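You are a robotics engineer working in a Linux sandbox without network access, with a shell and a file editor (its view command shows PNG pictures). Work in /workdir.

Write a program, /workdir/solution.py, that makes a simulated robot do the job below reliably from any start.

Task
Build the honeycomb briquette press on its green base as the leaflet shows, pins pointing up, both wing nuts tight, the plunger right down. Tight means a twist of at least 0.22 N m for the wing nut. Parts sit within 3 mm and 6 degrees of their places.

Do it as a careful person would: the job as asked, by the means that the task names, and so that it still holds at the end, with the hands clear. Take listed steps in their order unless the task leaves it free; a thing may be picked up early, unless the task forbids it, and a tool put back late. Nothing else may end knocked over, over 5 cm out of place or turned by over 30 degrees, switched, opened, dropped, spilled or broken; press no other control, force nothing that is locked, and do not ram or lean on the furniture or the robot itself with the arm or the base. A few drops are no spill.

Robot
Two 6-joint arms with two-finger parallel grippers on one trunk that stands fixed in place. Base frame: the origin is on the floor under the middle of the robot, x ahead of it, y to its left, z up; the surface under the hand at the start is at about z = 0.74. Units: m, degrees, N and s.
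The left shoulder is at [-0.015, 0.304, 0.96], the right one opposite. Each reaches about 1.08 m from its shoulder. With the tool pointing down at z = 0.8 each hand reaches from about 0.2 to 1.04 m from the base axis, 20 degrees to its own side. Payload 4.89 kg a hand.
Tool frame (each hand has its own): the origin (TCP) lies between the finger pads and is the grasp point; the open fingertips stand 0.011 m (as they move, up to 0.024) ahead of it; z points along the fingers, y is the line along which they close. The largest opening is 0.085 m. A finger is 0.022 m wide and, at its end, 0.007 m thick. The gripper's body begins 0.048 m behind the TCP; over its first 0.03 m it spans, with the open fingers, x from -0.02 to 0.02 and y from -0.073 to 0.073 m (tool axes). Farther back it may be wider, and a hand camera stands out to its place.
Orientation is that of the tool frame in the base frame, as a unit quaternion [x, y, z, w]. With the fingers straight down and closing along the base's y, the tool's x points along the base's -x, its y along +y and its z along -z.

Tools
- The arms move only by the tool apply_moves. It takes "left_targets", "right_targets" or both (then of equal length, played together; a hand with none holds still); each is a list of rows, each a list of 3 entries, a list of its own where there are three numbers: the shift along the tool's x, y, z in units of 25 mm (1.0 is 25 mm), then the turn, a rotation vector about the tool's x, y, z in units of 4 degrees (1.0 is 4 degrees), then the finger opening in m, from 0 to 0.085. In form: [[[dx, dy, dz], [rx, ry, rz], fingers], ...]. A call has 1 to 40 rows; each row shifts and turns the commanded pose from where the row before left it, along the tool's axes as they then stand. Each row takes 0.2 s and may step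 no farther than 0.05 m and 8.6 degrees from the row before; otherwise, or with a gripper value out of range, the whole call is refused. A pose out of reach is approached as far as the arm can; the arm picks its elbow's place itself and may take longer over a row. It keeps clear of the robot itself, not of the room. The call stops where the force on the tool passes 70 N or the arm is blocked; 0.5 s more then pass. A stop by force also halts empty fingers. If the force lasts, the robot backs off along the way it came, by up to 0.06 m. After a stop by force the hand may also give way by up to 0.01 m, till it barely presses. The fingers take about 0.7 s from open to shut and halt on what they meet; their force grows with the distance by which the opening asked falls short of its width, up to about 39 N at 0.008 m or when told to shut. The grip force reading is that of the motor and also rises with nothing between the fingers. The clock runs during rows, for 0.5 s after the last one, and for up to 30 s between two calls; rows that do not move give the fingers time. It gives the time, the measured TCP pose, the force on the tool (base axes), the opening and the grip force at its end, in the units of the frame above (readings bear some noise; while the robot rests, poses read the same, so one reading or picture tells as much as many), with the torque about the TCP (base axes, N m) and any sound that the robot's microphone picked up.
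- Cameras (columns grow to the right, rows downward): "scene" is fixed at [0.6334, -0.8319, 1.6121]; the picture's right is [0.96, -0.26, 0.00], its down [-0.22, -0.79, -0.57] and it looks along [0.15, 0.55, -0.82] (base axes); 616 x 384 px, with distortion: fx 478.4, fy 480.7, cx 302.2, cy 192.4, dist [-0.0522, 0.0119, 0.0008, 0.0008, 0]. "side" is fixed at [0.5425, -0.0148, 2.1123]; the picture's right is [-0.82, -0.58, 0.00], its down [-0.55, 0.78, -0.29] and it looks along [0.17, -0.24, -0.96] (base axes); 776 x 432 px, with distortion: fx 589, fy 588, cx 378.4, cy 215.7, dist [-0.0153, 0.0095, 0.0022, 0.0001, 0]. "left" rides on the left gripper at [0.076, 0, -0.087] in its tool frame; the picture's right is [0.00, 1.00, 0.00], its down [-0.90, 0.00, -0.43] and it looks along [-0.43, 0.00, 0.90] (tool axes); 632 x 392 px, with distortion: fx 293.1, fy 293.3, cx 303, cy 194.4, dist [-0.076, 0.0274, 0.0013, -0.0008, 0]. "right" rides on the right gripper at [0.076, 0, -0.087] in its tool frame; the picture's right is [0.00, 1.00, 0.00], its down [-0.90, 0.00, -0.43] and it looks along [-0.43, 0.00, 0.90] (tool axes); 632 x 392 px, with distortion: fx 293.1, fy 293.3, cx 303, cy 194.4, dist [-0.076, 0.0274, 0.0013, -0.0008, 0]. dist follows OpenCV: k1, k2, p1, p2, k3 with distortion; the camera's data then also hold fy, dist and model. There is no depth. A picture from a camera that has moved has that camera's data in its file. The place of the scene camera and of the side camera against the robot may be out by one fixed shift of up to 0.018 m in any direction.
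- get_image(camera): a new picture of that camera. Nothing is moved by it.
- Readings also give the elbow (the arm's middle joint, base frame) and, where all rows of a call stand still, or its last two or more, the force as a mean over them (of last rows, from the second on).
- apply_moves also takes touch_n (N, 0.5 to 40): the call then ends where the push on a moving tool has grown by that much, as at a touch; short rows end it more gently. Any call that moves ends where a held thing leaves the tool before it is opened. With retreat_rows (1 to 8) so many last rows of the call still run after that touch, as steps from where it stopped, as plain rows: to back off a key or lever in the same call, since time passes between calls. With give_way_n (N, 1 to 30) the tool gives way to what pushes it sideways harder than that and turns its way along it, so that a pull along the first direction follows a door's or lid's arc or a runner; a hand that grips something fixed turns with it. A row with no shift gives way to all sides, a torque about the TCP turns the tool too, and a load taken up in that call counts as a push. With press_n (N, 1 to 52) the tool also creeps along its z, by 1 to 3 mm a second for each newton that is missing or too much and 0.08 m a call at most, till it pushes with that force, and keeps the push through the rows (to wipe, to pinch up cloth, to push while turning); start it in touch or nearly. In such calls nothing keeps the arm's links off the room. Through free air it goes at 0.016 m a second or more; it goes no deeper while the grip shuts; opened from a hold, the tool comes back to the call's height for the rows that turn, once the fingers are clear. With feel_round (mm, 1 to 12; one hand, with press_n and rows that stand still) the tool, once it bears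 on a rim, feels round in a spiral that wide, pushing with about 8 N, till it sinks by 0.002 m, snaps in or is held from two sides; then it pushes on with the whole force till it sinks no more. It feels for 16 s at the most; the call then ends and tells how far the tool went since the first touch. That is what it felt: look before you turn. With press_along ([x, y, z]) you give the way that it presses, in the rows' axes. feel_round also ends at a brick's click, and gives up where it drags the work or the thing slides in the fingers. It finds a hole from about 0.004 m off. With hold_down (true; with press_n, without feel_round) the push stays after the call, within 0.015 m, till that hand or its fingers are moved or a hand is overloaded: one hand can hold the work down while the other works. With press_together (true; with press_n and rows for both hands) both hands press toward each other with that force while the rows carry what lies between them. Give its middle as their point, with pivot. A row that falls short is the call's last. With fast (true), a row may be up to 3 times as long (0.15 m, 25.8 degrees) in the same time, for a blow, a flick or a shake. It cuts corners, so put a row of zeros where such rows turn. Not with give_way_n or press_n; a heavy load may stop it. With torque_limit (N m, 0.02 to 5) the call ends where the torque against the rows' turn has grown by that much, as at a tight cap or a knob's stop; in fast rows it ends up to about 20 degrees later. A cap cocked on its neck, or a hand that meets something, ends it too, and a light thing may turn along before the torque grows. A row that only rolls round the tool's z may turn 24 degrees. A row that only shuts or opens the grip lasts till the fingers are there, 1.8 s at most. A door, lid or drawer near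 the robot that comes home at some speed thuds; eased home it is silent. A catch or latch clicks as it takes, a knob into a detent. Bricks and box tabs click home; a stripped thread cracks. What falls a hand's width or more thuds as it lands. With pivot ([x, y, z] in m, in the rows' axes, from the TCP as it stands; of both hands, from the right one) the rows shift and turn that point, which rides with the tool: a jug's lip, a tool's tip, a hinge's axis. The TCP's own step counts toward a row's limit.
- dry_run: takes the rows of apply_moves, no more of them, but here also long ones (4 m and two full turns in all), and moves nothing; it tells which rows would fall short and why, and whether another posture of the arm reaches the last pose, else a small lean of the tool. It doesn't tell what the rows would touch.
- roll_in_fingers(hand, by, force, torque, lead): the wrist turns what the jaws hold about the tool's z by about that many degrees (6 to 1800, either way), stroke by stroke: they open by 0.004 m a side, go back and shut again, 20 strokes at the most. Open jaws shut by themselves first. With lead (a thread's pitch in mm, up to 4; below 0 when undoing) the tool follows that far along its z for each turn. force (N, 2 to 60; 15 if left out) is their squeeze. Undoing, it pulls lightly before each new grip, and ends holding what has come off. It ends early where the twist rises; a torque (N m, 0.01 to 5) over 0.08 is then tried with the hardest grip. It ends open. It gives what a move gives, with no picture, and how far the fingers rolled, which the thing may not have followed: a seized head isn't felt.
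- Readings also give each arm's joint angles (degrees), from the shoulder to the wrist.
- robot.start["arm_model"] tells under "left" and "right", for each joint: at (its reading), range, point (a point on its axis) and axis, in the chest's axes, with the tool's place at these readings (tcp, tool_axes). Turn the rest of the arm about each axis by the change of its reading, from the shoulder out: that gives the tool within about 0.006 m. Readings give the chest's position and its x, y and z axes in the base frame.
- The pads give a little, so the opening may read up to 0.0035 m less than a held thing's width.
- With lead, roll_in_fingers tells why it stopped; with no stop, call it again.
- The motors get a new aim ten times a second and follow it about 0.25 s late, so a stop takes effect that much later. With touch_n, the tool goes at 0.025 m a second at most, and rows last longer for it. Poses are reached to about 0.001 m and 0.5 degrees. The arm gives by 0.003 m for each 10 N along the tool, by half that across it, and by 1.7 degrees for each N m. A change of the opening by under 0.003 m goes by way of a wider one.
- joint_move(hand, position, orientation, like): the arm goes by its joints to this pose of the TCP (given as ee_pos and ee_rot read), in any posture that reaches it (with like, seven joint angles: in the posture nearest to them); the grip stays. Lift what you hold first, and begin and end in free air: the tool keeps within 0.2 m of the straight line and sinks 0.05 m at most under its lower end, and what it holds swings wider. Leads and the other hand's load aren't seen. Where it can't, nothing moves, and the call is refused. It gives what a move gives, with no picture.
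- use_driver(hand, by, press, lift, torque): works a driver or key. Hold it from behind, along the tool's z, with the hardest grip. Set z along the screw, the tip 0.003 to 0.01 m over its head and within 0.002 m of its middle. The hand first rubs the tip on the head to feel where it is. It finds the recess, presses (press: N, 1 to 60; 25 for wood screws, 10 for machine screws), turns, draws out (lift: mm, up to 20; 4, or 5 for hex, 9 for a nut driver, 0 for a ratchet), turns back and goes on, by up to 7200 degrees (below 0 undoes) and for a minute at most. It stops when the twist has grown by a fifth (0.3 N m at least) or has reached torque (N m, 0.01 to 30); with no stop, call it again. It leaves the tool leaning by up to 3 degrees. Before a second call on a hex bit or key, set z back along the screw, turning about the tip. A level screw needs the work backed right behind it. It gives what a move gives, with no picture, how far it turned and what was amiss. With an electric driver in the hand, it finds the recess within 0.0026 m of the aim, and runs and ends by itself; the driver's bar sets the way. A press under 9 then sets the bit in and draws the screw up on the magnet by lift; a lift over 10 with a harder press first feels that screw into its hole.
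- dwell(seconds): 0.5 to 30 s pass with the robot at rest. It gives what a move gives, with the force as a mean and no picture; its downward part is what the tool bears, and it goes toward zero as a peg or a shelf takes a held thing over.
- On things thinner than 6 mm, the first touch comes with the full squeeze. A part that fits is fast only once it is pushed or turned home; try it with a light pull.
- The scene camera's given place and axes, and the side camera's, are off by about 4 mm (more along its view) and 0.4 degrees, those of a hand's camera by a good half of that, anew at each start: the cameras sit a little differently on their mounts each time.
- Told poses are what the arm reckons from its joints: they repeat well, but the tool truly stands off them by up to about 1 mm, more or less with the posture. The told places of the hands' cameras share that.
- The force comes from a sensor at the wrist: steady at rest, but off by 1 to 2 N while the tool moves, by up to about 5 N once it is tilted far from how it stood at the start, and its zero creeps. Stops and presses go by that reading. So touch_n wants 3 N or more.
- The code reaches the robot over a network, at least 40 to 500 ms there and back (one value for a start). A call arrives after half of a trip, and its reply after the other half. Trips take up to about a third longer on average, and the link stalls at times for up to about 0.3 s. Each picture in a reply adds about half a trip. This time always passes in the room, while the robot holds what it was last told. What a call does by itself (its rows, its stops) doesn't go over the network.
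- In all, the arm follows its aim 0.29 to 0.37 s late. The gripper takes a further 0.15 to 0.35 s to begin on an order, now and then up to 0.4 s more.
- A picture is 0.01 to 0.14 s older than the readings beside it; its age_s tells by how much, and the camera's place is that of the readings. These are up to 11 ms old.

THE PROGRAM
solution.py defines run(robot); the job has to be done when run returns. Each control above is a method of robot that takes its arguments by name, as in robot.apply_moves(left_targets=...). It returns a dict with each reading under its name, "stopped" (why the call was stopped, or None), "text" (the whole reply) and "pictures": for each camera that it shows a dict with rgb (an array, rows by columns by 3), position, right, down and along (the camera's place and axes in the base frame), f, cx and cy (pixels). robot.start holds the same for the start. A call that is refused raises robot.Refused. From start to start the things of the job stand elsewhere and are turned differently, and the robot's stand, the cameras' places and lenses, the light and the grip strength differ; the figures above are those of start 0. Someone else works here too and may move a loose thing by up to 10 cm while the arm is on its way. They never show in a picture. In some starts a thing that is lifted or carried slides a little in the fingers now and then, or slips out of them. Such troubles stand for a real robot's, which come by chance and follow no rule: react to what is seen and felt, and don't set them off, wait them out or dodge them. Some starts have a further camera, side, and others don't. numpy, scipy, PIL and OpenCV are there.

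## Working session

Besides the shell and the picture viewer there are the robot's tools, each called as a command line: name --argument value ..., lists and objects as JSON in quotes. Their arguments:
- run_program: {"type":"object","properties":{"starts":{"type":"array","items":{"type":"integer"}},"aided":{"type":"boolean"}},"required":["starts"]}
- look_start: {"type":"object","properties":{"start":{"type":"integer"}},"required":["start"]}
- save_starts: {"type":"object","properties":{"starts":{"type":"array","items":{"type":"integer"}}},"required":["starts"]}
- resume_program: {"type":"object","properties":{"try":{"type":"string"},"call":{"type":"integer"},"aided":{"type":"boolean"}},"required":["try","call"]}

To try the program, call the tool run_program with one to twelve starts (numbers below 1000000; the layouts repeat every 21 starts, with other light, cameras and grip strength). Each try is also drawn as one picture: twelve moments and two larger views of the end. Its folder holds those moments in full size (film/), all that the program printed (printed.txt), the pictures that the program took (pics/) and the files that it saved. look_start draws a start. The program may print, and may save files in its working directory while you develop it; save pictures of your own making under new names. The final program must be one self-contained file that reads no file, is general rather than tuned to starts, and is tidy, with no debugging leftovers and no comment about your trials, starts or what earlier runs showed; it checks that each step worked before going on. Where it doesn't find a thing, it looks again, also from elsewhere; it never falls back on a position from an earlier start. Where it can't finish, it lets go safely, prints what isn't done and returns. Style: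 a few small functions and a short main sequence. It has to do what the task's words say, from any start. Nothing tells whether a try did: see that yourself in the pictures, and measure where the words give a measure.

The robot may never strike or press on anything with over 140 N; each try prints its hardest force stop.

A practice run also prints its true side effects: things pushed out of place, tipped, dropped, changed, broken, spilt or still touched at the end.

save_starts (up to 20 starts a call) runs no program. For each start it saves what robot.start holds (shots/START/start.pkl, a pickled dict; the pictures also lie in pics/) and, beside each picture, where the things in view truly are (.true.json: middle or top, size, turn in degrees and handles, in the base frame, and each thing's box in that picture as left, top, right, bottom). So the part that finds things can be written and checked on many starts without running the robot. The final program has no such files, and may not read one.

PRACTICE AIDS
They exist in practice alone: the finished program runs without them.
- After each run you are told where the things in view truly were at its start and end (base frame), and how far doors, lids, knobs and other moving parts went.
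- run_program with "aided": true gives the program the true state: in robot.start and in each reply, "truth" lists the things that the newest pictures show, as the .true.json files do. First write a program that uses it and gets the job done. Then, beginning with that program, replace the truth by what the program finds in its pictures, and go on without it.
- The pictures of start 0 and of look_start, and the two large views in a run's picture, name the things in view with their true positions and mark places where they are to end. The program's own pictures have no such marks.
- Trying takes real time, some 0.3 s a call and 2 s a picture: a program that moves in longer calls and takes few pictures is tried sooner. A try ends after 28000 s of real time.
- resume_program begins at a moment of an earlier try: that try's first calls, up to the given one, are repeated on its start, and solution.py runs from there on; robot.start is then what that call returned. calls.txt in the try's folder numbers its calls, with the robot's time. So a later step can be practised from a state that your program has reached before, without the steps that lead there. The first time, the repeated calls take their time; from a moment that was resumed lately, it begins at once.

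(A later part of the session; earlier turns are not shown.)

```bash
cd /workdir && ls && wc -l src/* && cat mk.sh && cat src/a_geom.py src/b_parts.py
```

```text
__pycache__
base0.npy
cal0.npy
dev_tail.py
h1.py
h2.py
h3.py
h4.py
h5.py
h6.py
h7.py
hunt_2.pkl
hunt_8.pkl
lay.pkl
lay.py
lib0.py
m1.py
m2.py
m3.py
m4.py
m5.py
mk.sh
mont.py
o1.txt
o2.txt
off.py
pics
pins_true.pkl
runs
shots
show.py
solution.py
src
src_v1
src_v2
src_v3
start0
sv.py
t1.py
t10.py
t11.py
t12.py
t2.py
t3.py
t4.py
t5.py
t6.py
t7.py
t8.py
t9.py
truth.py
v
vis0.py
x1.py
x2.py
x3.py
x4.py
zoom.py
   84 src/a_geom.py
  129 src/b_parts.py
  269 src/c_vision.py
  126 src/d_hand.py
  177 src/e_bench.py
  231 src/f_grip.py
  145 src/g_job.py
 1161 total
#!/bin/bash
# mk.sh [extra files] : development build
cd /workdir; cat src/*.py "$@" dev_tail.py > solution.py; python3 -m py_compile solution.py
"""Builds the honeycomb briquette press with the right arm and its hand camera.

Every part has a wire model. It is found by colour, matched by its edges, looked at
again just before it is gripped, measured in the hand, set down by touch and checked.
Poses are 4 x 4 matrices in the robot's base frame; lengths are in m, angles in degrees.
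"""
from contextlib import suppress
from dataclasses import dataclass, field, replace
from functools import cached_property

import cv2
import numpy as np
from scipy.ndimage import grey_closing, grey_erosion, maximum_filter
from scipy.spatial import cKDTree
from scipy.spatial.transform import Rotation


class Trouble(Exception):
    """A step did not work."""


# ---------------------------------------------------------------- geometry

def pose(x=0.0, y=0.0, z=0.0, yaw=0.0):
    return twist([x, y, z, 0, 0, yaw])


def twist(values):
    """The pose made of a shift and a rotation vector."""
    result = np.eye(4)
    result[:3, :3] = Rotation.from_rotvec(np.radians(values[3:])).as_matrix()
    result[:3, 3] = values[:3]
    return result


def untwist(frame):
    return np.r_[frame[:3, 3], np.degrees(Rotation.from_matrix(frame[:3, :3]).as_rotvec())]


def inverse(frame):
    return np.linalg.inv(frame)


def apply(frame, points):
    return np.asarray(points) @ frame[:3, :3].T + frame[:3, 3]


def apply_each(frames, points):
    return points @ frames[:, :3, :3].transpose(0, 2, 1) + frames[:, None, :3, 3]


def raised(frame, height):
    return pose(z=height) @ frame


def heading(vector):
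    return np.degrees(np.arctan2(vector[1], vector[0]))


def yaw_of(frame):
    return heading(frame[:3, 0])


def tilt_of(frame):
    return np.degrees(np.arccos(np.clip(frame[2, 2], -1, 1)))


def wrap(angle, period=360):
    return (angle + period / 2) % period - period / 2


def unit(vectors):
    return vectors / (np.linalg.norm(vectors, axis=-1, keepdims=True) + 1e-12)


def polar(radius, angle, z=0.0):
    angle = np.radians(angle)
    return np.stack(np.broadcast_arrays(radius * np.cos(angle), radius * np.sin(angle), z), -1)


def apart(first, second):
    """Level distance between two poses."""
    return np.linalg.norm(first[:2, 3] - second[:2, 3])


# ---------------------------------------------------------------- the parts

def arc(centre, radius, count, start=0, end=360):
    """Edge points with their directions, six numbers each."""
    angles = start + (np.arange(count) + 0.5) * (end - start) / count
    return np.c_[centre + polar(radius, angles), polar(1, angles + 90)]


def line(start, end, count):
    start, end = np.array(start, float), np.array(end, float)
    share = (np.arange(count)[:, None] + 0.5) / count
    return np.c_[start + share * (end - start), np.tile(unit(end - start), (count, 1))]


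def both_ends(*edges):
    """The edges together with their copy half a turn round."""
    edges = np.vstack(edges)
    return np.vstack([edges, edges * [-1, -1, 1, -1, -1, 1]])


def thinned(points):
    return points[np.unique(np.round(points / 0.003), axis=0, return_index=True)[1]]


def dotted(edges):
    return thinned(np.vstack([edges[:, :3] + along * edges[:, 3:] for along in (0, -0.002, 0.002, -0.004, 0.004)]))


def honeycomb(radius, z):
    return np.vstack([arc(hole + [0, 0, z], radius, 12) for hole in HOLES])


def ears(z, hole):
    return both_ends(arc([STUD, 0, z], hole, 14), arc([0.087, 0, z], 0.016, 10, -90, 90),
                     *[line([0.054, y, z], [0.087, y, z], 6) for y in (-0.016, 0.016)])


def wings():
    corners = [(0.0055, 0.011), (0.0111, 0.0237), (0.0177, 0.0237), (0.0188, 0.0135), (0.0132, 0.001)]
    return both_ends(*[line([a[0], y, a[1]], [b[0], y, b[1]], 3)
                       for a, b in zip(corners, corners[1:]) for y in (-0.0019, 0.0019)],
                     *[line([x, -0.0015, z], [x, 0.0015, z], 3) for x, z in corners[1:4]])


@dataclass
class Part:
    """A part's shape about the middle of its foot, and its colour."""
    name: str
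    edges: np.ndarray
    period: float                               # it looks the same after this turn; 0 if round
    colour: tuple = ()                          # ranges of log(R/G) and log(G/B)
    patch: tuple = ()                           # radii with and without that colour, and their height
    rods: list = field(default_factory=list)    # round bodies: both ends, the radius at each
    rests: tuple = (0,)                         # heights over the table at which it may stand, as laid out first
    sunk: float = 0.0                           # so much of it may be hidden in a hole while it stands

    def outline(self, eye):
        """The edges that can be seen from eye, the flanks of the round bodies among them."""
        edges = [self.edges]
        for start, end, first, last in self.rods:
            start, end = np.array(start), np.array(end)
            axis = unit(end - start)
            toward = eye - start - (eye - start) @ axis * axis
            sine = min(first / (np.linalg.norm(toward) + 1e-9), 1.0)
            for side in (-1, 1):
                out = unit(toward) * sine + side * np.cross(axis, unit(toward)) * np.sqrt(1 - sine ** 2)
                edges.append(line(start + first * out, end + last * out, 2 + int((end - start) @ axis / 0.006)))
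        edges = np.vstack(edges)
        rays = edges[:, None, :3] + unit(eye - edges[:, None, :3]) * np.arange(0.003, 0.16, 0.004)[:, None]
        for start, end, first, last in self.rods:
            span = np.subtract(end, start)
            share = (rays - start) @ span / (span @ span)
            off = np.linalg.norm(rays - start - share[..., None] * span, axis=-1)
            seen = ~((share > 0) & (share < 1) & (off < 0.93 * (first + share * (last - first)))).any(1)
            edges, rays = edges[seen], rays[seen]
        return edges

    @cached_property
    def surface(self):
        """Points all along the part's edges and flanks."""
        return dotted(np.vstack([self.outline(eye) for eye in polar(0.3, np.arange(0, 360, 72), 0.3)]))

    @cached_property
    def middle(self):
        return self.surface.mean(0)

    @cached_property
    def outlines(self):
        """A few points of the outline as it is seen from each of the SIDES."""
        return np.array([edges[np.linspace(0, len(edges) - 1, 28).astype(int)]
                         for edges in map(self.outline, self.middle + 0.3 * SIDES)])

    @cached_property
    def solid(self):
        """The surface, with the faces within its edges filled in."""
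        rim = dotted(self.edges)
        return thinned(np.vstack([self.surface] + [rim * [share, share, 1] for share in np.linspace(1, 0, 30)]))


SIDES = unit(np.random.default_rng(0).normal(size=(400, 3)))
STUD = 0.088                                    # the studs' distance from the middle of the base
HOLES = np.vstack([[0, 0, 0], polar(0.028, np.arange(0, 360, 60))])
BASE_HEIGHT = 0.022
RACK_PITCH = 0.032
GREY = ((-0.3, 0.07), (-0.25, 0.08))
YELLOW = ((-0.05, 0.5), (0.6, 4))

BASE = Part("base", np.vstack([honeycomb(0.0065, 0), both_ends(
    line([-0.1, 0.057, 0], [0.1, 0.057, 0], 16), line([0.107, -0.05, 0], [0.107, 0.05, 0], 8))]),
    180, ((-2, -0.25), (0, 0.5)), (0.045, 0.125, 0),
    [([x, 0, 0], [x, 0, 0.024], 0.004, 0.004) for x in (-STUD, STUD)])
PLATE = Part("lifting plate", np.vstack([honeycomb(0.007, 0.006), ears(0.006, 0.005), both_ends(
    arc([0, 0, 0.006], 0.052, 20, 22, 158))]), 180, GREY, (0.043, 0.064, 0.006), rests=(0.014, 0))
PIN = Part("pin", np.vstack([arc([0, 0, 0.086], 0.0024, 14), arc([0, 0, 0], 0.006, 14)]), 0, sunk=0.02,
           rests=(0.006, 0, 0.008, 0.022, 0.024, 0.028),
           rods=[([0, 0, 0], [0, 0, 0.077], 0.006, 0.006), ([0, 0, 0.077], [0, 0, 0.086], 0.006, 0.0024)])
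BARREL = Part("barrel", np.vstack([arc([0, 0, 0.07], 0.048, 40), arc([0, 0, 0.07], 0.045, 40), ears(0.005, 0.0048)]),
              180, ((0.35, 3), (-0.3, 0.6)), (0.04, 0.075, 0.06), [([0, 0, 0.005], [0, 0, 0.069], 0.048, 0.048)])
NUT = Part("wing nut", np.vstack([wings(), both_ends(
    arc([0, 0, 0.011], 0.0043, 8, 0, 180), arc([0, 0, 0.011], 0.009, 8, 25, 155), arc([0, 0, 0], 0.009, 12, 20, 160))]),
    180, YELLOW, (0.006, 0.028, 0.009), [([0, 0, 0], [0, 0, 0.011], 0.009, 0.009)], (0, 0.022, 0.033, 0.037, 0.041))
COLLAR = Part("collar", np.vstack([arc([0, 0, 0.034], 0.062, 60), arc([0, 0, 0.012], 0.045, 30)]),
              0, YELLOW, (0.055, 0.078, 0.026))
PLUNGER = Part("plunger", np.vstack([honeycomb(0.0072, 0.006), arc([0, 0, 0.006], 0.044, 36)]),
               180, GREY, (0.039, 0.056, 0.006),
               [([0, -0.05, 0.132], [0, 0.05, 0.132], 0.011, 0.011)]
               + [([0, y, 0.006], [0, y, 0.122], 0.003, 0.003) for y in (-0.037, 0.037)])
```

```bash
cd /workdir && cat src/c_vision.py src/d_hand.py
```

```text
# ---------------------------------------------------------------- seeing

def sample(image, pixels, method=cv2.INTER_LINEAR):
    """The image at a two-dimensional array of pixel places; zero outside."""
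    return cv2.remap(image, pixels.astype(np.float32), None, method)


class View:
    """A picture with its camera. mount corrects the told place of the camera."""

    def __init__(self, picture, mount=np.eye(4)):
        self.told = np.eye(4)
        self.told[:3] = np.array([picture[key] for key in ("right", "down", "along", "position")]).T
        self.mount = mount
        self.focal = np.array([picture["f"], picture.get("fy", picture["f"])])
        self.middle = np.array([picture["cx"], picture["cy"]])
        self.lens = picture.get("dist", [0] * 5)
        rgb = picture["rgb"].astype(np.float32)
        self.light = cv2.GaussianBlur((rgb / 255) ** 2, (0, 0), 0.7)
        logs = np.log(cv2.GaussianBlur(rgb, (0, 0), 0.9) + 4)
        self.tint, self.blue = -np.diff(logs, axis=2), logs[..., 2].copy()
        across, down = (cv2.Sobel(logs, cv2.CV_32F, *order, scale=1 / 8) for order in ((1, 0), (0, 1)))
        doubled = np.dstack([(across ** 2 - down ** 2).sum(2), (2 * across * down).sum(2)])
        self.grain = cv2.GaussianBlur(doubled / ((across ** 2 + down ** 2).sum(2)[..., None] + 0.003), (0, 0), 0.8)
        self.free = np.pad(np.ones(np.subtract(rgb.shape[:2], 8), np.float32), 4)

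    @property
    def camera(self):
        return self.told @ self.mount

    def project(self, points, camera=None):
        local = apply(inverse(self.camera if camera is None else camera), points)
        x, y = np.moveaxis(np.clip(local[..., :2] / np.maximum(local[..., 2:], 1e-3), -2, 2), -1, 0)
        k1, k2, p1, p2 = self.lens[:4]
        square = x * x + y * y
        gain = 1 + k1 * square + k2 * square ** 2 + 2 * p1 * y + 2 * p2 * x
        return np.stack([x * gain + p2 * square, y * gain + p1 * square], -1) * self.focal + self.middle

    def hide(self, corners):
        """Leaves out what a convex body covers."""
        cv2.fillConvexPoly(self.free, cv2.convexHull(self.project(corners).round().astype(np.int32)), 0)
        self.grain *= self.free[..., None]

    def matches(self, colour):
        """How well each pixel has the colour, from 0 to 1."""
        low, high = np.array(colour, np.float32).T
        return np.clip(np.minimum(self.tint - low, high - self.tint).min(2) / 0.08 + 0.5, 0, 1) * self.free

    def outline(self, part, place):
        """The part's edges in sight: their points on the part, their pixels and their normals there."""
        edges = part.outline(apply(inverse(place), self.camera[:3, 3]))
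        edges = edges[edges[:, 2] >= part.sunk * (tilt_of(place) < 15)]
        pixels = self.project(apply(place, edges[:, :3]))
        along = unit(self.project(apply(place, edges[:, :3] + 1e-4 * edges[:, 3:])) - pixels)
        seen = sample(self.free, pixels[None])[0] > 0.99
        return edges[seen, :3], pixels[seen], along[seen, ::-1] * [1, -1]

    def nearest_edges(self, pixels, normals, reach):
        """The picture's edges next to these pixels, along the normals, and a weight for each."""
        steps = np.arange(-reach - 1, reach + 1.01, 0.25)
        profile = sample(self.light, pixels[:, None] + steps[:, None] * normals[:, None], cv2.INTER_CUBIC)
        slope = np.linalg.norm((profile[:, 4:] - profile[:, :-4]) / (profile.mean(1, keepdims=True) + 0.004), axis=2)
        before, here, after, steps = slope[:, :-2], slope[:, 1:-1], slope[:, 2:], steps[3:-3]
        peaks = np.sqrt(here) * (here >= before) * (here > after) * np.exp(-0.5 * (steps / reach) ** 2)
        best = np.arange(len(pixels)), peaks.argmax(1)
        fine = (before - after)[best] / np.minimum((before - 2 * here + after)[best], -1e-6) / 8
        weight = np.clip(here[best] / 0.25, 0, 1) ** 2 * (peaks[best] > 0)
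        return pixels + normals * (steps[best[1]] + np.clip(fine, -0.25, 0.25))[:, None], weight


def agreement(views, part, place, shifts=np.zeros((1, 2))):
    """How well the pictures show the part's edges, from -1 to 1, for each level shift of place."""
    total, count = np.zeros(len(shifts)), 0
    for view in views:
        points, pixels, normals = view.outline(part, place)
        if len(points):
            flow = [view.project(apply(place, points) + step) - pixels for step in 0.001 * np.eye(3)[:2]]
            grain = sample(view.grain, pixels + np.tensordot(shifts / 0.001, flow, 1))
            doubled = np.c_[normals[:, 0] ** 2 - normals[:, 1] ** 2, 2 * normals.prod(1)]
            total += grain.reshape(len(shifts), -1) @ doubled.ravel()
            count += len(points)
    return total / max(count, len(part.edges) * (0.3 + 0.2 * len(views)))


def square_grid(reach, step):
    steps = np.arange(-round(reach / step), round(reach / step) + 1) * step
    return np.stack(np.meshgrid(steps, steps), -1)


def search(views, part, place, reach, swing):
    """The best match within reach of place and within swing of its yaw."""
    shifts = square_grid(reach, 0.0015).reshape(-1, 2)
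    step = min(0.2 / np.linalg.norm(part.edges[:, :2], axis=1).max(), 10)
    turns = np.linspace(-swing, swing, 2 * int(swing / step + 0.5) + 1) if part.period else [0]
    scores = np.array([agreement(views, part, place @ pose(yaw=turn), shifts) for turn in turns])
    turn, shift = np.unravel_index(scores.argmax(), scores.shape)
    return pose(*shifts[shift]) @ place @ pose(yaw=turns[turn])


ON_TABLE = [0.01, 0.01, 0, 0, 0, 5]
ANY_WAY = [0.003] * 3 + [3] * 3
MOUNT_PLAY = [0.003] * 3 + [0.4] * 3


def fit(views, part, place, play=ON_TABLE, frame=None, mount_play=[0] * 6, reaches=(4, 2.5, 1.5, 1.5)):
    """Draws the part onto the pictures' edges. play is how far it may be off along and about the axes
    of frame (level ones if left out); with mount_play, the camera's mount is corrected along with it."""
    frame = pose(*apply(place, part.middle)) if frame is None else frame
    scale, mount = np.r_[play, mount_play], views[0].mount
    basis = np.diag(scale)[scale > 0]
    state = np.zeros(len(basis))

    def unpack(state):
        change = state @ basis
        return frame @ twist(change[:6]) @ inverse(frame) @ place, mount @ twist(change[6:])

    def misses(state, found):
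        where, mounted = unpack(state)
        return np.concatenate([((view.project(apply(where, points), view.told @ mounted) - edges) * normals).sum(1)
                               for view, points, normals, edges, _ in found])

    for reach in reaches:
        outlines = [(view, *view.outline(part, unpack(state)[0])) for view in views]
        found = [(view, points, normals, *view.nearest_edges(pixels, normals, reach))
                 for view, points, pixels, normals in outlines if len(points)]
        if not found:
            break
        miss = misses(state, found)
        slopes = np.array([(misses(state + 0.01 * e, found) - miss) / 0.01 for e in np.eye(len(state))]).T
        step = 0 * state
        for _ in range(8):
            weight = np.concatenate([item[-1] for item in found]) / (1 + ((miss + slopes @ step) * 4 / reach) ** 2)
            step = -np.linalg.solve(slopes.T * weight @ slopes + np.eye(len(state)), slopes.T * weight @ miss + state)
        state = state + step
        for view in views:
            view.mount = unpack(state)[1]
    return unpack(state)[0]


def true_mount(views, base):
    """Corrects the camera's mount in views of the base from all sides, and gives the base's pose."""
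    def match(shift):
        for view in views:
            view.mount = pose(*shift)
        place = search(views, BASE, base, 0.009, 0)
        return agreement(views, BASE, place)[0], place
    base = pose(*base[:3, 3], np.median([yaw_of(fit([view], BASE, search([view], BASE, base, 0.02, 6)))
                                         for view in views]))
    _, base = match(max(square_grid(0.012, 0.002).reshape(-1, 2), key=lambda shift: match(shift)[0]))
    return fit(views, BASE, base, mount_play=MOUNT_PLAY, reaches=(4, 4, 2.5, 1.5, 1.5))


def colour_map(views, part, place, reach):
    """Cells around place and how much the pictures have a patch of the part's colour and size there."""
    inner, outer, height = part.patch
    cells = square_grid(reach + outer, 0.003) + place[:2, 3]
    points = np.dstack([cells, np.full(cells.shape[:2], place[2, 3] + height)])
    pixels = [view.project(points) for view in views]
    colour = sum(sample(view.matches(part.colour), at) for view, at in zip(views, pixels))
    colour /= sum(sample(view.free, at) for view, at in zip(views, pixels)) + 0.5
    radii = np.linalg.norm(square_grid(outer + 0.003, 0.003), axis=2)
    inside, outside = (abs(radii - radius) < 0.003 for radius in (inner, outer))
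    scores = cv2.filter2D(colour, -1, inside / inside.sum() - outside / outside.sum())
    return cells, scores * (np.linalg.norm(cells - place[:2, 3], axis=2) <= reach)


def edge_map(views, part, place, reach):
    """The same for a round part without a colour of its own, by its edges alone."""
    shifts = square_grid(0.02, 0.002)
    scores = np.block([[agreement(views, part, pose(*tile) @ place, shifts.reshape(-1, 2)).reshape(shifts.shape[:2])
                        for tile in row] for row in square_grid(reach, 0.042)])
    return square_grid((len(scores) - 1) * 0.001, 0.002) + place[:2, 3], scores


def find(views, part, place, reach, count=3):
    """Upright parts within reach of place, at its height: (score, pose), the best first."""
    cells, scores = (colour_map if part.colour else edge_map)(views, part, place, reach)
    tops = (scores == maximum_filter(scores, 9)) & (scores > 0.1)
    results = []
    for k in np.argsort(-scores[tops])[:count]:
        spot = pose(*cells[tops][k], place[2, 3])
        spot = fit(views, part, search(views, part, spot, 0.009 if part.colour else 0.002, part.period / 2))
        colour = colour_map(views, part, spot, 0.001)[1].max() if part.colour else scores[tops][k]
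        results.append(((agreement(views, part, spot)[0] + colour) / 2, spot))
    results.sort(key=lambda result: -result[0])
    return [result for k, result in enumerate(results)
            if all(apart(result[1], other[1]) > 0.012 for other in results[:k])]


def find_rack(views, place, reach):
    """The row of pins that fits the pictures best: (score, poses from one end to the other)."""
    cells, scores = edge_map(views, PIN, place, reach)
    rows, columns = np.indices(scores.shape)
    grid, scores, best = np.dstack([columns, rows]), np.clip(scores, 0, 0.4).astype(np.float32), (0, [])
    for yaw in np.arange(0, 180, 0.75):
        slots = polar(RACK_PITCH * np.arange(-3, 4), yaw)[:, :2]
        total = np.mean([sample(scores, grid + slot / 0.002) for slot in slots], axis=0)
        if total.max() > best[0]:
            middle = cells.reshape(-1, 2)[total.argmax()]
            best = total.max(), [pose(*(middle + slot), place[2, 3], yaw) for slot in slots]
    return best


def gleam(view, places):
    """How well a bright streak runs the length of a pin, and no farther, at each of the places."""
    feet, axes = places[:, None, :3, 3], places[:, None, :3, 2]
    points, eye = feet + axes * np.r_[-0.006, np.linspace(0.005, 0.078, 6), 0.092][:, None], unit(view.camera[:3, 3] - feet)
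    side, top = unit(np.cross(axes, eye)), unit(np.cross(axes, np.cross(eye + [0, 0, 1], axes)))
    bright, *flanks = (sample(view.blue, view.project(points + 0.0057 * out)) for out in (top, side, -side))
    streak = np.clip((bright - np.max(flanks, axis=0)) / 0.4, -0.3, 1) * sample(view.free, view.project(points))
    return streak[:, 1:-1].mean(1) - np.clip(streak[:, [0, -1]], 0, 1).mean(1) / 2


def likeness(views, part, places):
    """A quick score up to 1 for each of many poses: by the part's edges and its colour, or a lying pin's gleam."""
    total, seen, standing = np.zeros(len(places)), 0.5, places[:, 2, 2] ** 2
    for view in views:
        eyes = np.einsum("nij,ni->nj", places[:, :3, :3], view.camera[:3, 3] - places[:, :3, 3]) - part.middle
        edges = part.outlines[(eyes @ SIDES.T).argmax(1)]
        pixels, ahead = (view.project(apply_each(places, edges[..., :3] + step * edges[..., 3:])) for step in (0, 1e-4))
        x, y = np.moveaxis(unit(ahead - pixels), -1, 0)
        edged = (sample(view.grain, pixels) * np.dstack([y * y - x * x, -2 * x * y])).sum(2).mean(1)
        if part.colour:
            colour = cv2.GaussianBlur(cv2.dilate(view.matches(part.colour), None), (0, 0), 1) * view.free
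            total += edged + sample(colour, pixels).mean(1)
        else:
            total += edged * (1 + standing) + gleam(view, places) * (1 - standing)
        seen += sample(view.free, pixels).mean(1)
    return total / seen / 2


def hunt(score, part, near, ground):
    """The best pose for a part that rests on the ground in any way: random poses, bred by their score."""
    rng, count = np.random.default_rng(0), 30000
    turns = Rotation.from_quat(rng.normal(size=(count, 4)) * np.where(np.arange(count)[:, None] % 4, 1, [0, 0, 1, 1]))
    middles = rng.normal(near, rng.uniform(0.02, 0.15, (count, 1)))
    hull = part.surface[::len(part.surface) // 40] - part.middle
    for scale in np.geomspace(1, 0.06, 14):
        places = np.tile(np.eye(4), (len(middles), 1, 1))
        places[:, :3, :3], places[:, :2, 3] = turns.as_matrix(), middles[:, :2]
        points = apply_each(places, hull)
        rest, steep = (ground(points) - points[..., 2]).max(1), places[:, 2, 2] > 0.9
        middles[:, 2] = np.clip(middles[:, 2], rest - 0.001 - part.sunk * steep, rest + 0.003)
        places[:, :3, 3] = middles - turns.apply(part.middle)
        order = np.argsort(-score(places))
        kinds = np.c_[middles / 0.02, 1.5 * places[:, :3, 2], 1.5 * abs(places[:, :3, 0]) * bool(part.period)].round()
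        best = order[np.sort(np.unique(kinds[order], axis=0, return_index=True)[1])][:int(600 * scale ** 1.5)]
        young = np.repeat(best, int(40 / scale ** 0.7))
        size = scale * rng.random((len(young), 1)) ** 1.5 * (np.diff(young, prepend=-1) == 0)[:, None]
        flips = np.pi * np.eye(10, 3)[rng.integers(0, 10, len(young))] * (size > 0)
        turns = Rotation.from_rotvec(rng.normal(0, 0.4 * size, flips.shape)) * turns[young] * Rotation.from_rotvec(flips)
        middles = rng.normal(middles[young], 0.015 * size)
    return places[order[0]]


def fingertip(opening):
    """How far the fingertips stand ahead of the TCP."""
    return np.sqrt(0.0575 ** 2 - (opening / 2 - 0.0057) ** 2) - 0.0335


def hide_fingers(view, tool, opening):
    tip = fingertip(opening) + 0.0005
    for side in (-1, 1):
        for sections in (((tip, 0.012, 0.009), (tip - 0.007, 0.012, 0.015), (tip - 0.042, 0.013, 0.016)),
                         ((tip - 0.04, 0.015, 0.016), (tip - 0.046, 0.02, 0.03), (-0.07, 0.02, 0.065))):
            view.hide(apply(tool, [[x, side * (opening / 2 + y), z] for z, half, thick in sections
                                   for x in (-half, half) for y in (0.0003, thick)]))


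# ---------------------------------------------------------------- the hand

DOWN = np.diag([-1.0, 1, -1, 1])    # fingers down, closing along y, the camera on the -x side
SHOULDER = np.array([0.06, -0.42, 0.96])
REACH = 0.812                       # from the shoulder to the first wrist joint
SCATTER = np.array([0.0003] * 3 + [0.2] * 3)


def wrist(tool):
    """The way from the shoulder to the first wrist joint, and the hand's roll from the middle of its range."""
    centre = apply(tool, [0, 0, -0.242]) - SHOULDER
    side = polar(1, heading(centre) + np.degrees(np.arccos(0.134 / np.hypot(*centre[:2]))))
    link = unit(np.cross(tool[:3, 2], side))
    return centre - 0.134 * side - 0.1 * link, heading(-link @ tool[:3, :3])


def within_reach(tool):
    way = wrist(tool)[0]
    return pose(*unit(way) * min(REACH - np.linalg.norm(way), 0)) @ tool


def lean_of(tool):
    return tilt_of(tool @ DOWN)


def boxes(opening):
    """The hand from its fingertips to its wrist: least and greatest x, y and z of each section."""
    tip, half = fingertip(opening), opening / 2
    return np.array([[(left, -wide, back), (right, wide, front)] for left, right, wide, back, front in [
        (-0.011, 0.011, half + 0.007, tip - 0.007, tip),
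        (-0.012, 0.012, half + 0.013, tip - 0.042, tip - 0.007),
        (-0.02, 0.02, half + 0.036, tip - 0.06, tip - 0.042),
        (-0.02, 0.02, half / 4 + 0.063, -0.085, tip - 0.06),
        (-0.045, 0.1, 0.045, -0.2, -0.085),
        (-0.07, 0.07, 0.07, -0.31, -0.19)]])


def room(tool, opening, points):
    """The gap between the hand and the nearest of these points."""
    local = apply(inverse(tool), points)
    return min(np.maximum(low - local, local - high).max(1).min() for low, high in boxes(opening))


def lowest(tool, opening):
    return tool[2, 3] + (boxes(opening) * tool[2, :3]).min(1).sum(1).min()


def between(start, goal, step):
    """Poses on the straight way to goal; the wrist rolls the way round that its range allows."""
    turn = wrist(goal)[1] - wrist(start)[1]
    turn += wrap(heading(-goal[:3, 0]) - heading(-start[:3, 0]) - turn)
    lean = untwist(inverse(start) @ pose(yaw=-turn) @ goal)[3:]
    way = goal[:3, 3] - start[:3, 3]
    count = int(np.ceil(max(np.linalg.norm(way) / step, (abs(turn) + np.linalg.norm(lean)) / 8, 1)))
    path = []
    for share in np.arange(1, count + 1) / count:
        path.append(pose(yaw=share * turn) @ start @ twist(np.r_[0, 0, 0, share * lean]))
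        path[-1][:3, 3] = start[:3, 3] + share * way
    return path


class Hand:
    """The right arm with its fingers and camera."""

    def __init__(self, robot):
        self.robot, self.mount, self.opening = robot, np.eye(4), 0.085
        self.held = 0.0                 # the width of what is in the fingers
        self.clear = 0.9                # the height that clears everything on the table
        self.note(robot.start)
        self.aim = self.tool

    def note(self, reply):
        """Takes in a reply's readings; tells whether the call ran to its end."""
        self.tool = pose(*reply["right_ee_pos"])
        self.tool[:3, :3] = Rotation.from_quat(reply["right_ee_rot"]).as_matrix()
        self.width = reply["right_gripper_width"]
        self.force, self.torque = np.array(reply["right_force"]), np.array(reply["right_ft_torque"])
        return not reply.get("stopped")

    def follow(self, path, loaded=False, **options):
        """Goes through the poses, a row each. In free air, the aim takes up any miss beyond the arm's scatter."""
        steps = [untwist(inverse(a) @ b) for a, b in zip([self.aim] + path, path)]
        rows = [[list(step[:3] / 0.025), list(step[3:] / 4), self.opening] for step in steps]
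        done = all(self.note(self.robot.apply_moves(right_targets=rows[k:k + 40], **options))
                   for k in range(0, len(rows), 40))
        miss = untwist(inverse(path[-1]) @ self.tool) * (not loaded)
        self.aim = path[-1] @ twist(miss - np.clip(miss, -SCATTER, SCATTER)) if done else self.tool
        if self.width < self.held * 0.4:
            self.held = 0.0
            raise Trouble("it slipped out of the fingers")
        return done

    def move(self, *goals, step=0.03, **options):
        path = [self.aim]
        for goal in goals:
            path += between(path[-1], goal, step)
        return self.follow([within_reach(place) for place in path[1:] + path[-1:]], **options)

    def rise(self, height, **options):
        return self.move(raised(self.aim, height), **options)

    def go(self, *goals):
        if not self.move(*goals) or apart(goals[-1], self.tool) > 0.005:
            raise Trouble("the hand did not get to its goal")

    def travel(self, goal):
        """Takes the empty hand up, across and down to goal."""
        height = max(self.clear + 0.025, goal[2, 3]) if apart(goal, self.tool) > 0.02 else goal[2, 3]
        self.go(*[raised(place, max(height - place[2, 3], 0)) for place in (self.tool, goal)], goal)

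    def settle(self, goal):
        """Ends right on goal. The last steps are downward ones, as tiny corrections alone are not followed."""
        for height in (0.008, 0.004, 0):
            self.go(raised(goal, height))

    def fingers(self, opening):
        self.opening, self.held = opening, 0.0
        self.follow([self.aim] * 2, loaded=True)

    def look(self):
        reply = self.robot.get_image(camera="right")
        view = View(reply["pictures"]["right"], self.mount)
        hide_fingers(view, self.tool, self.width)
        return view
```

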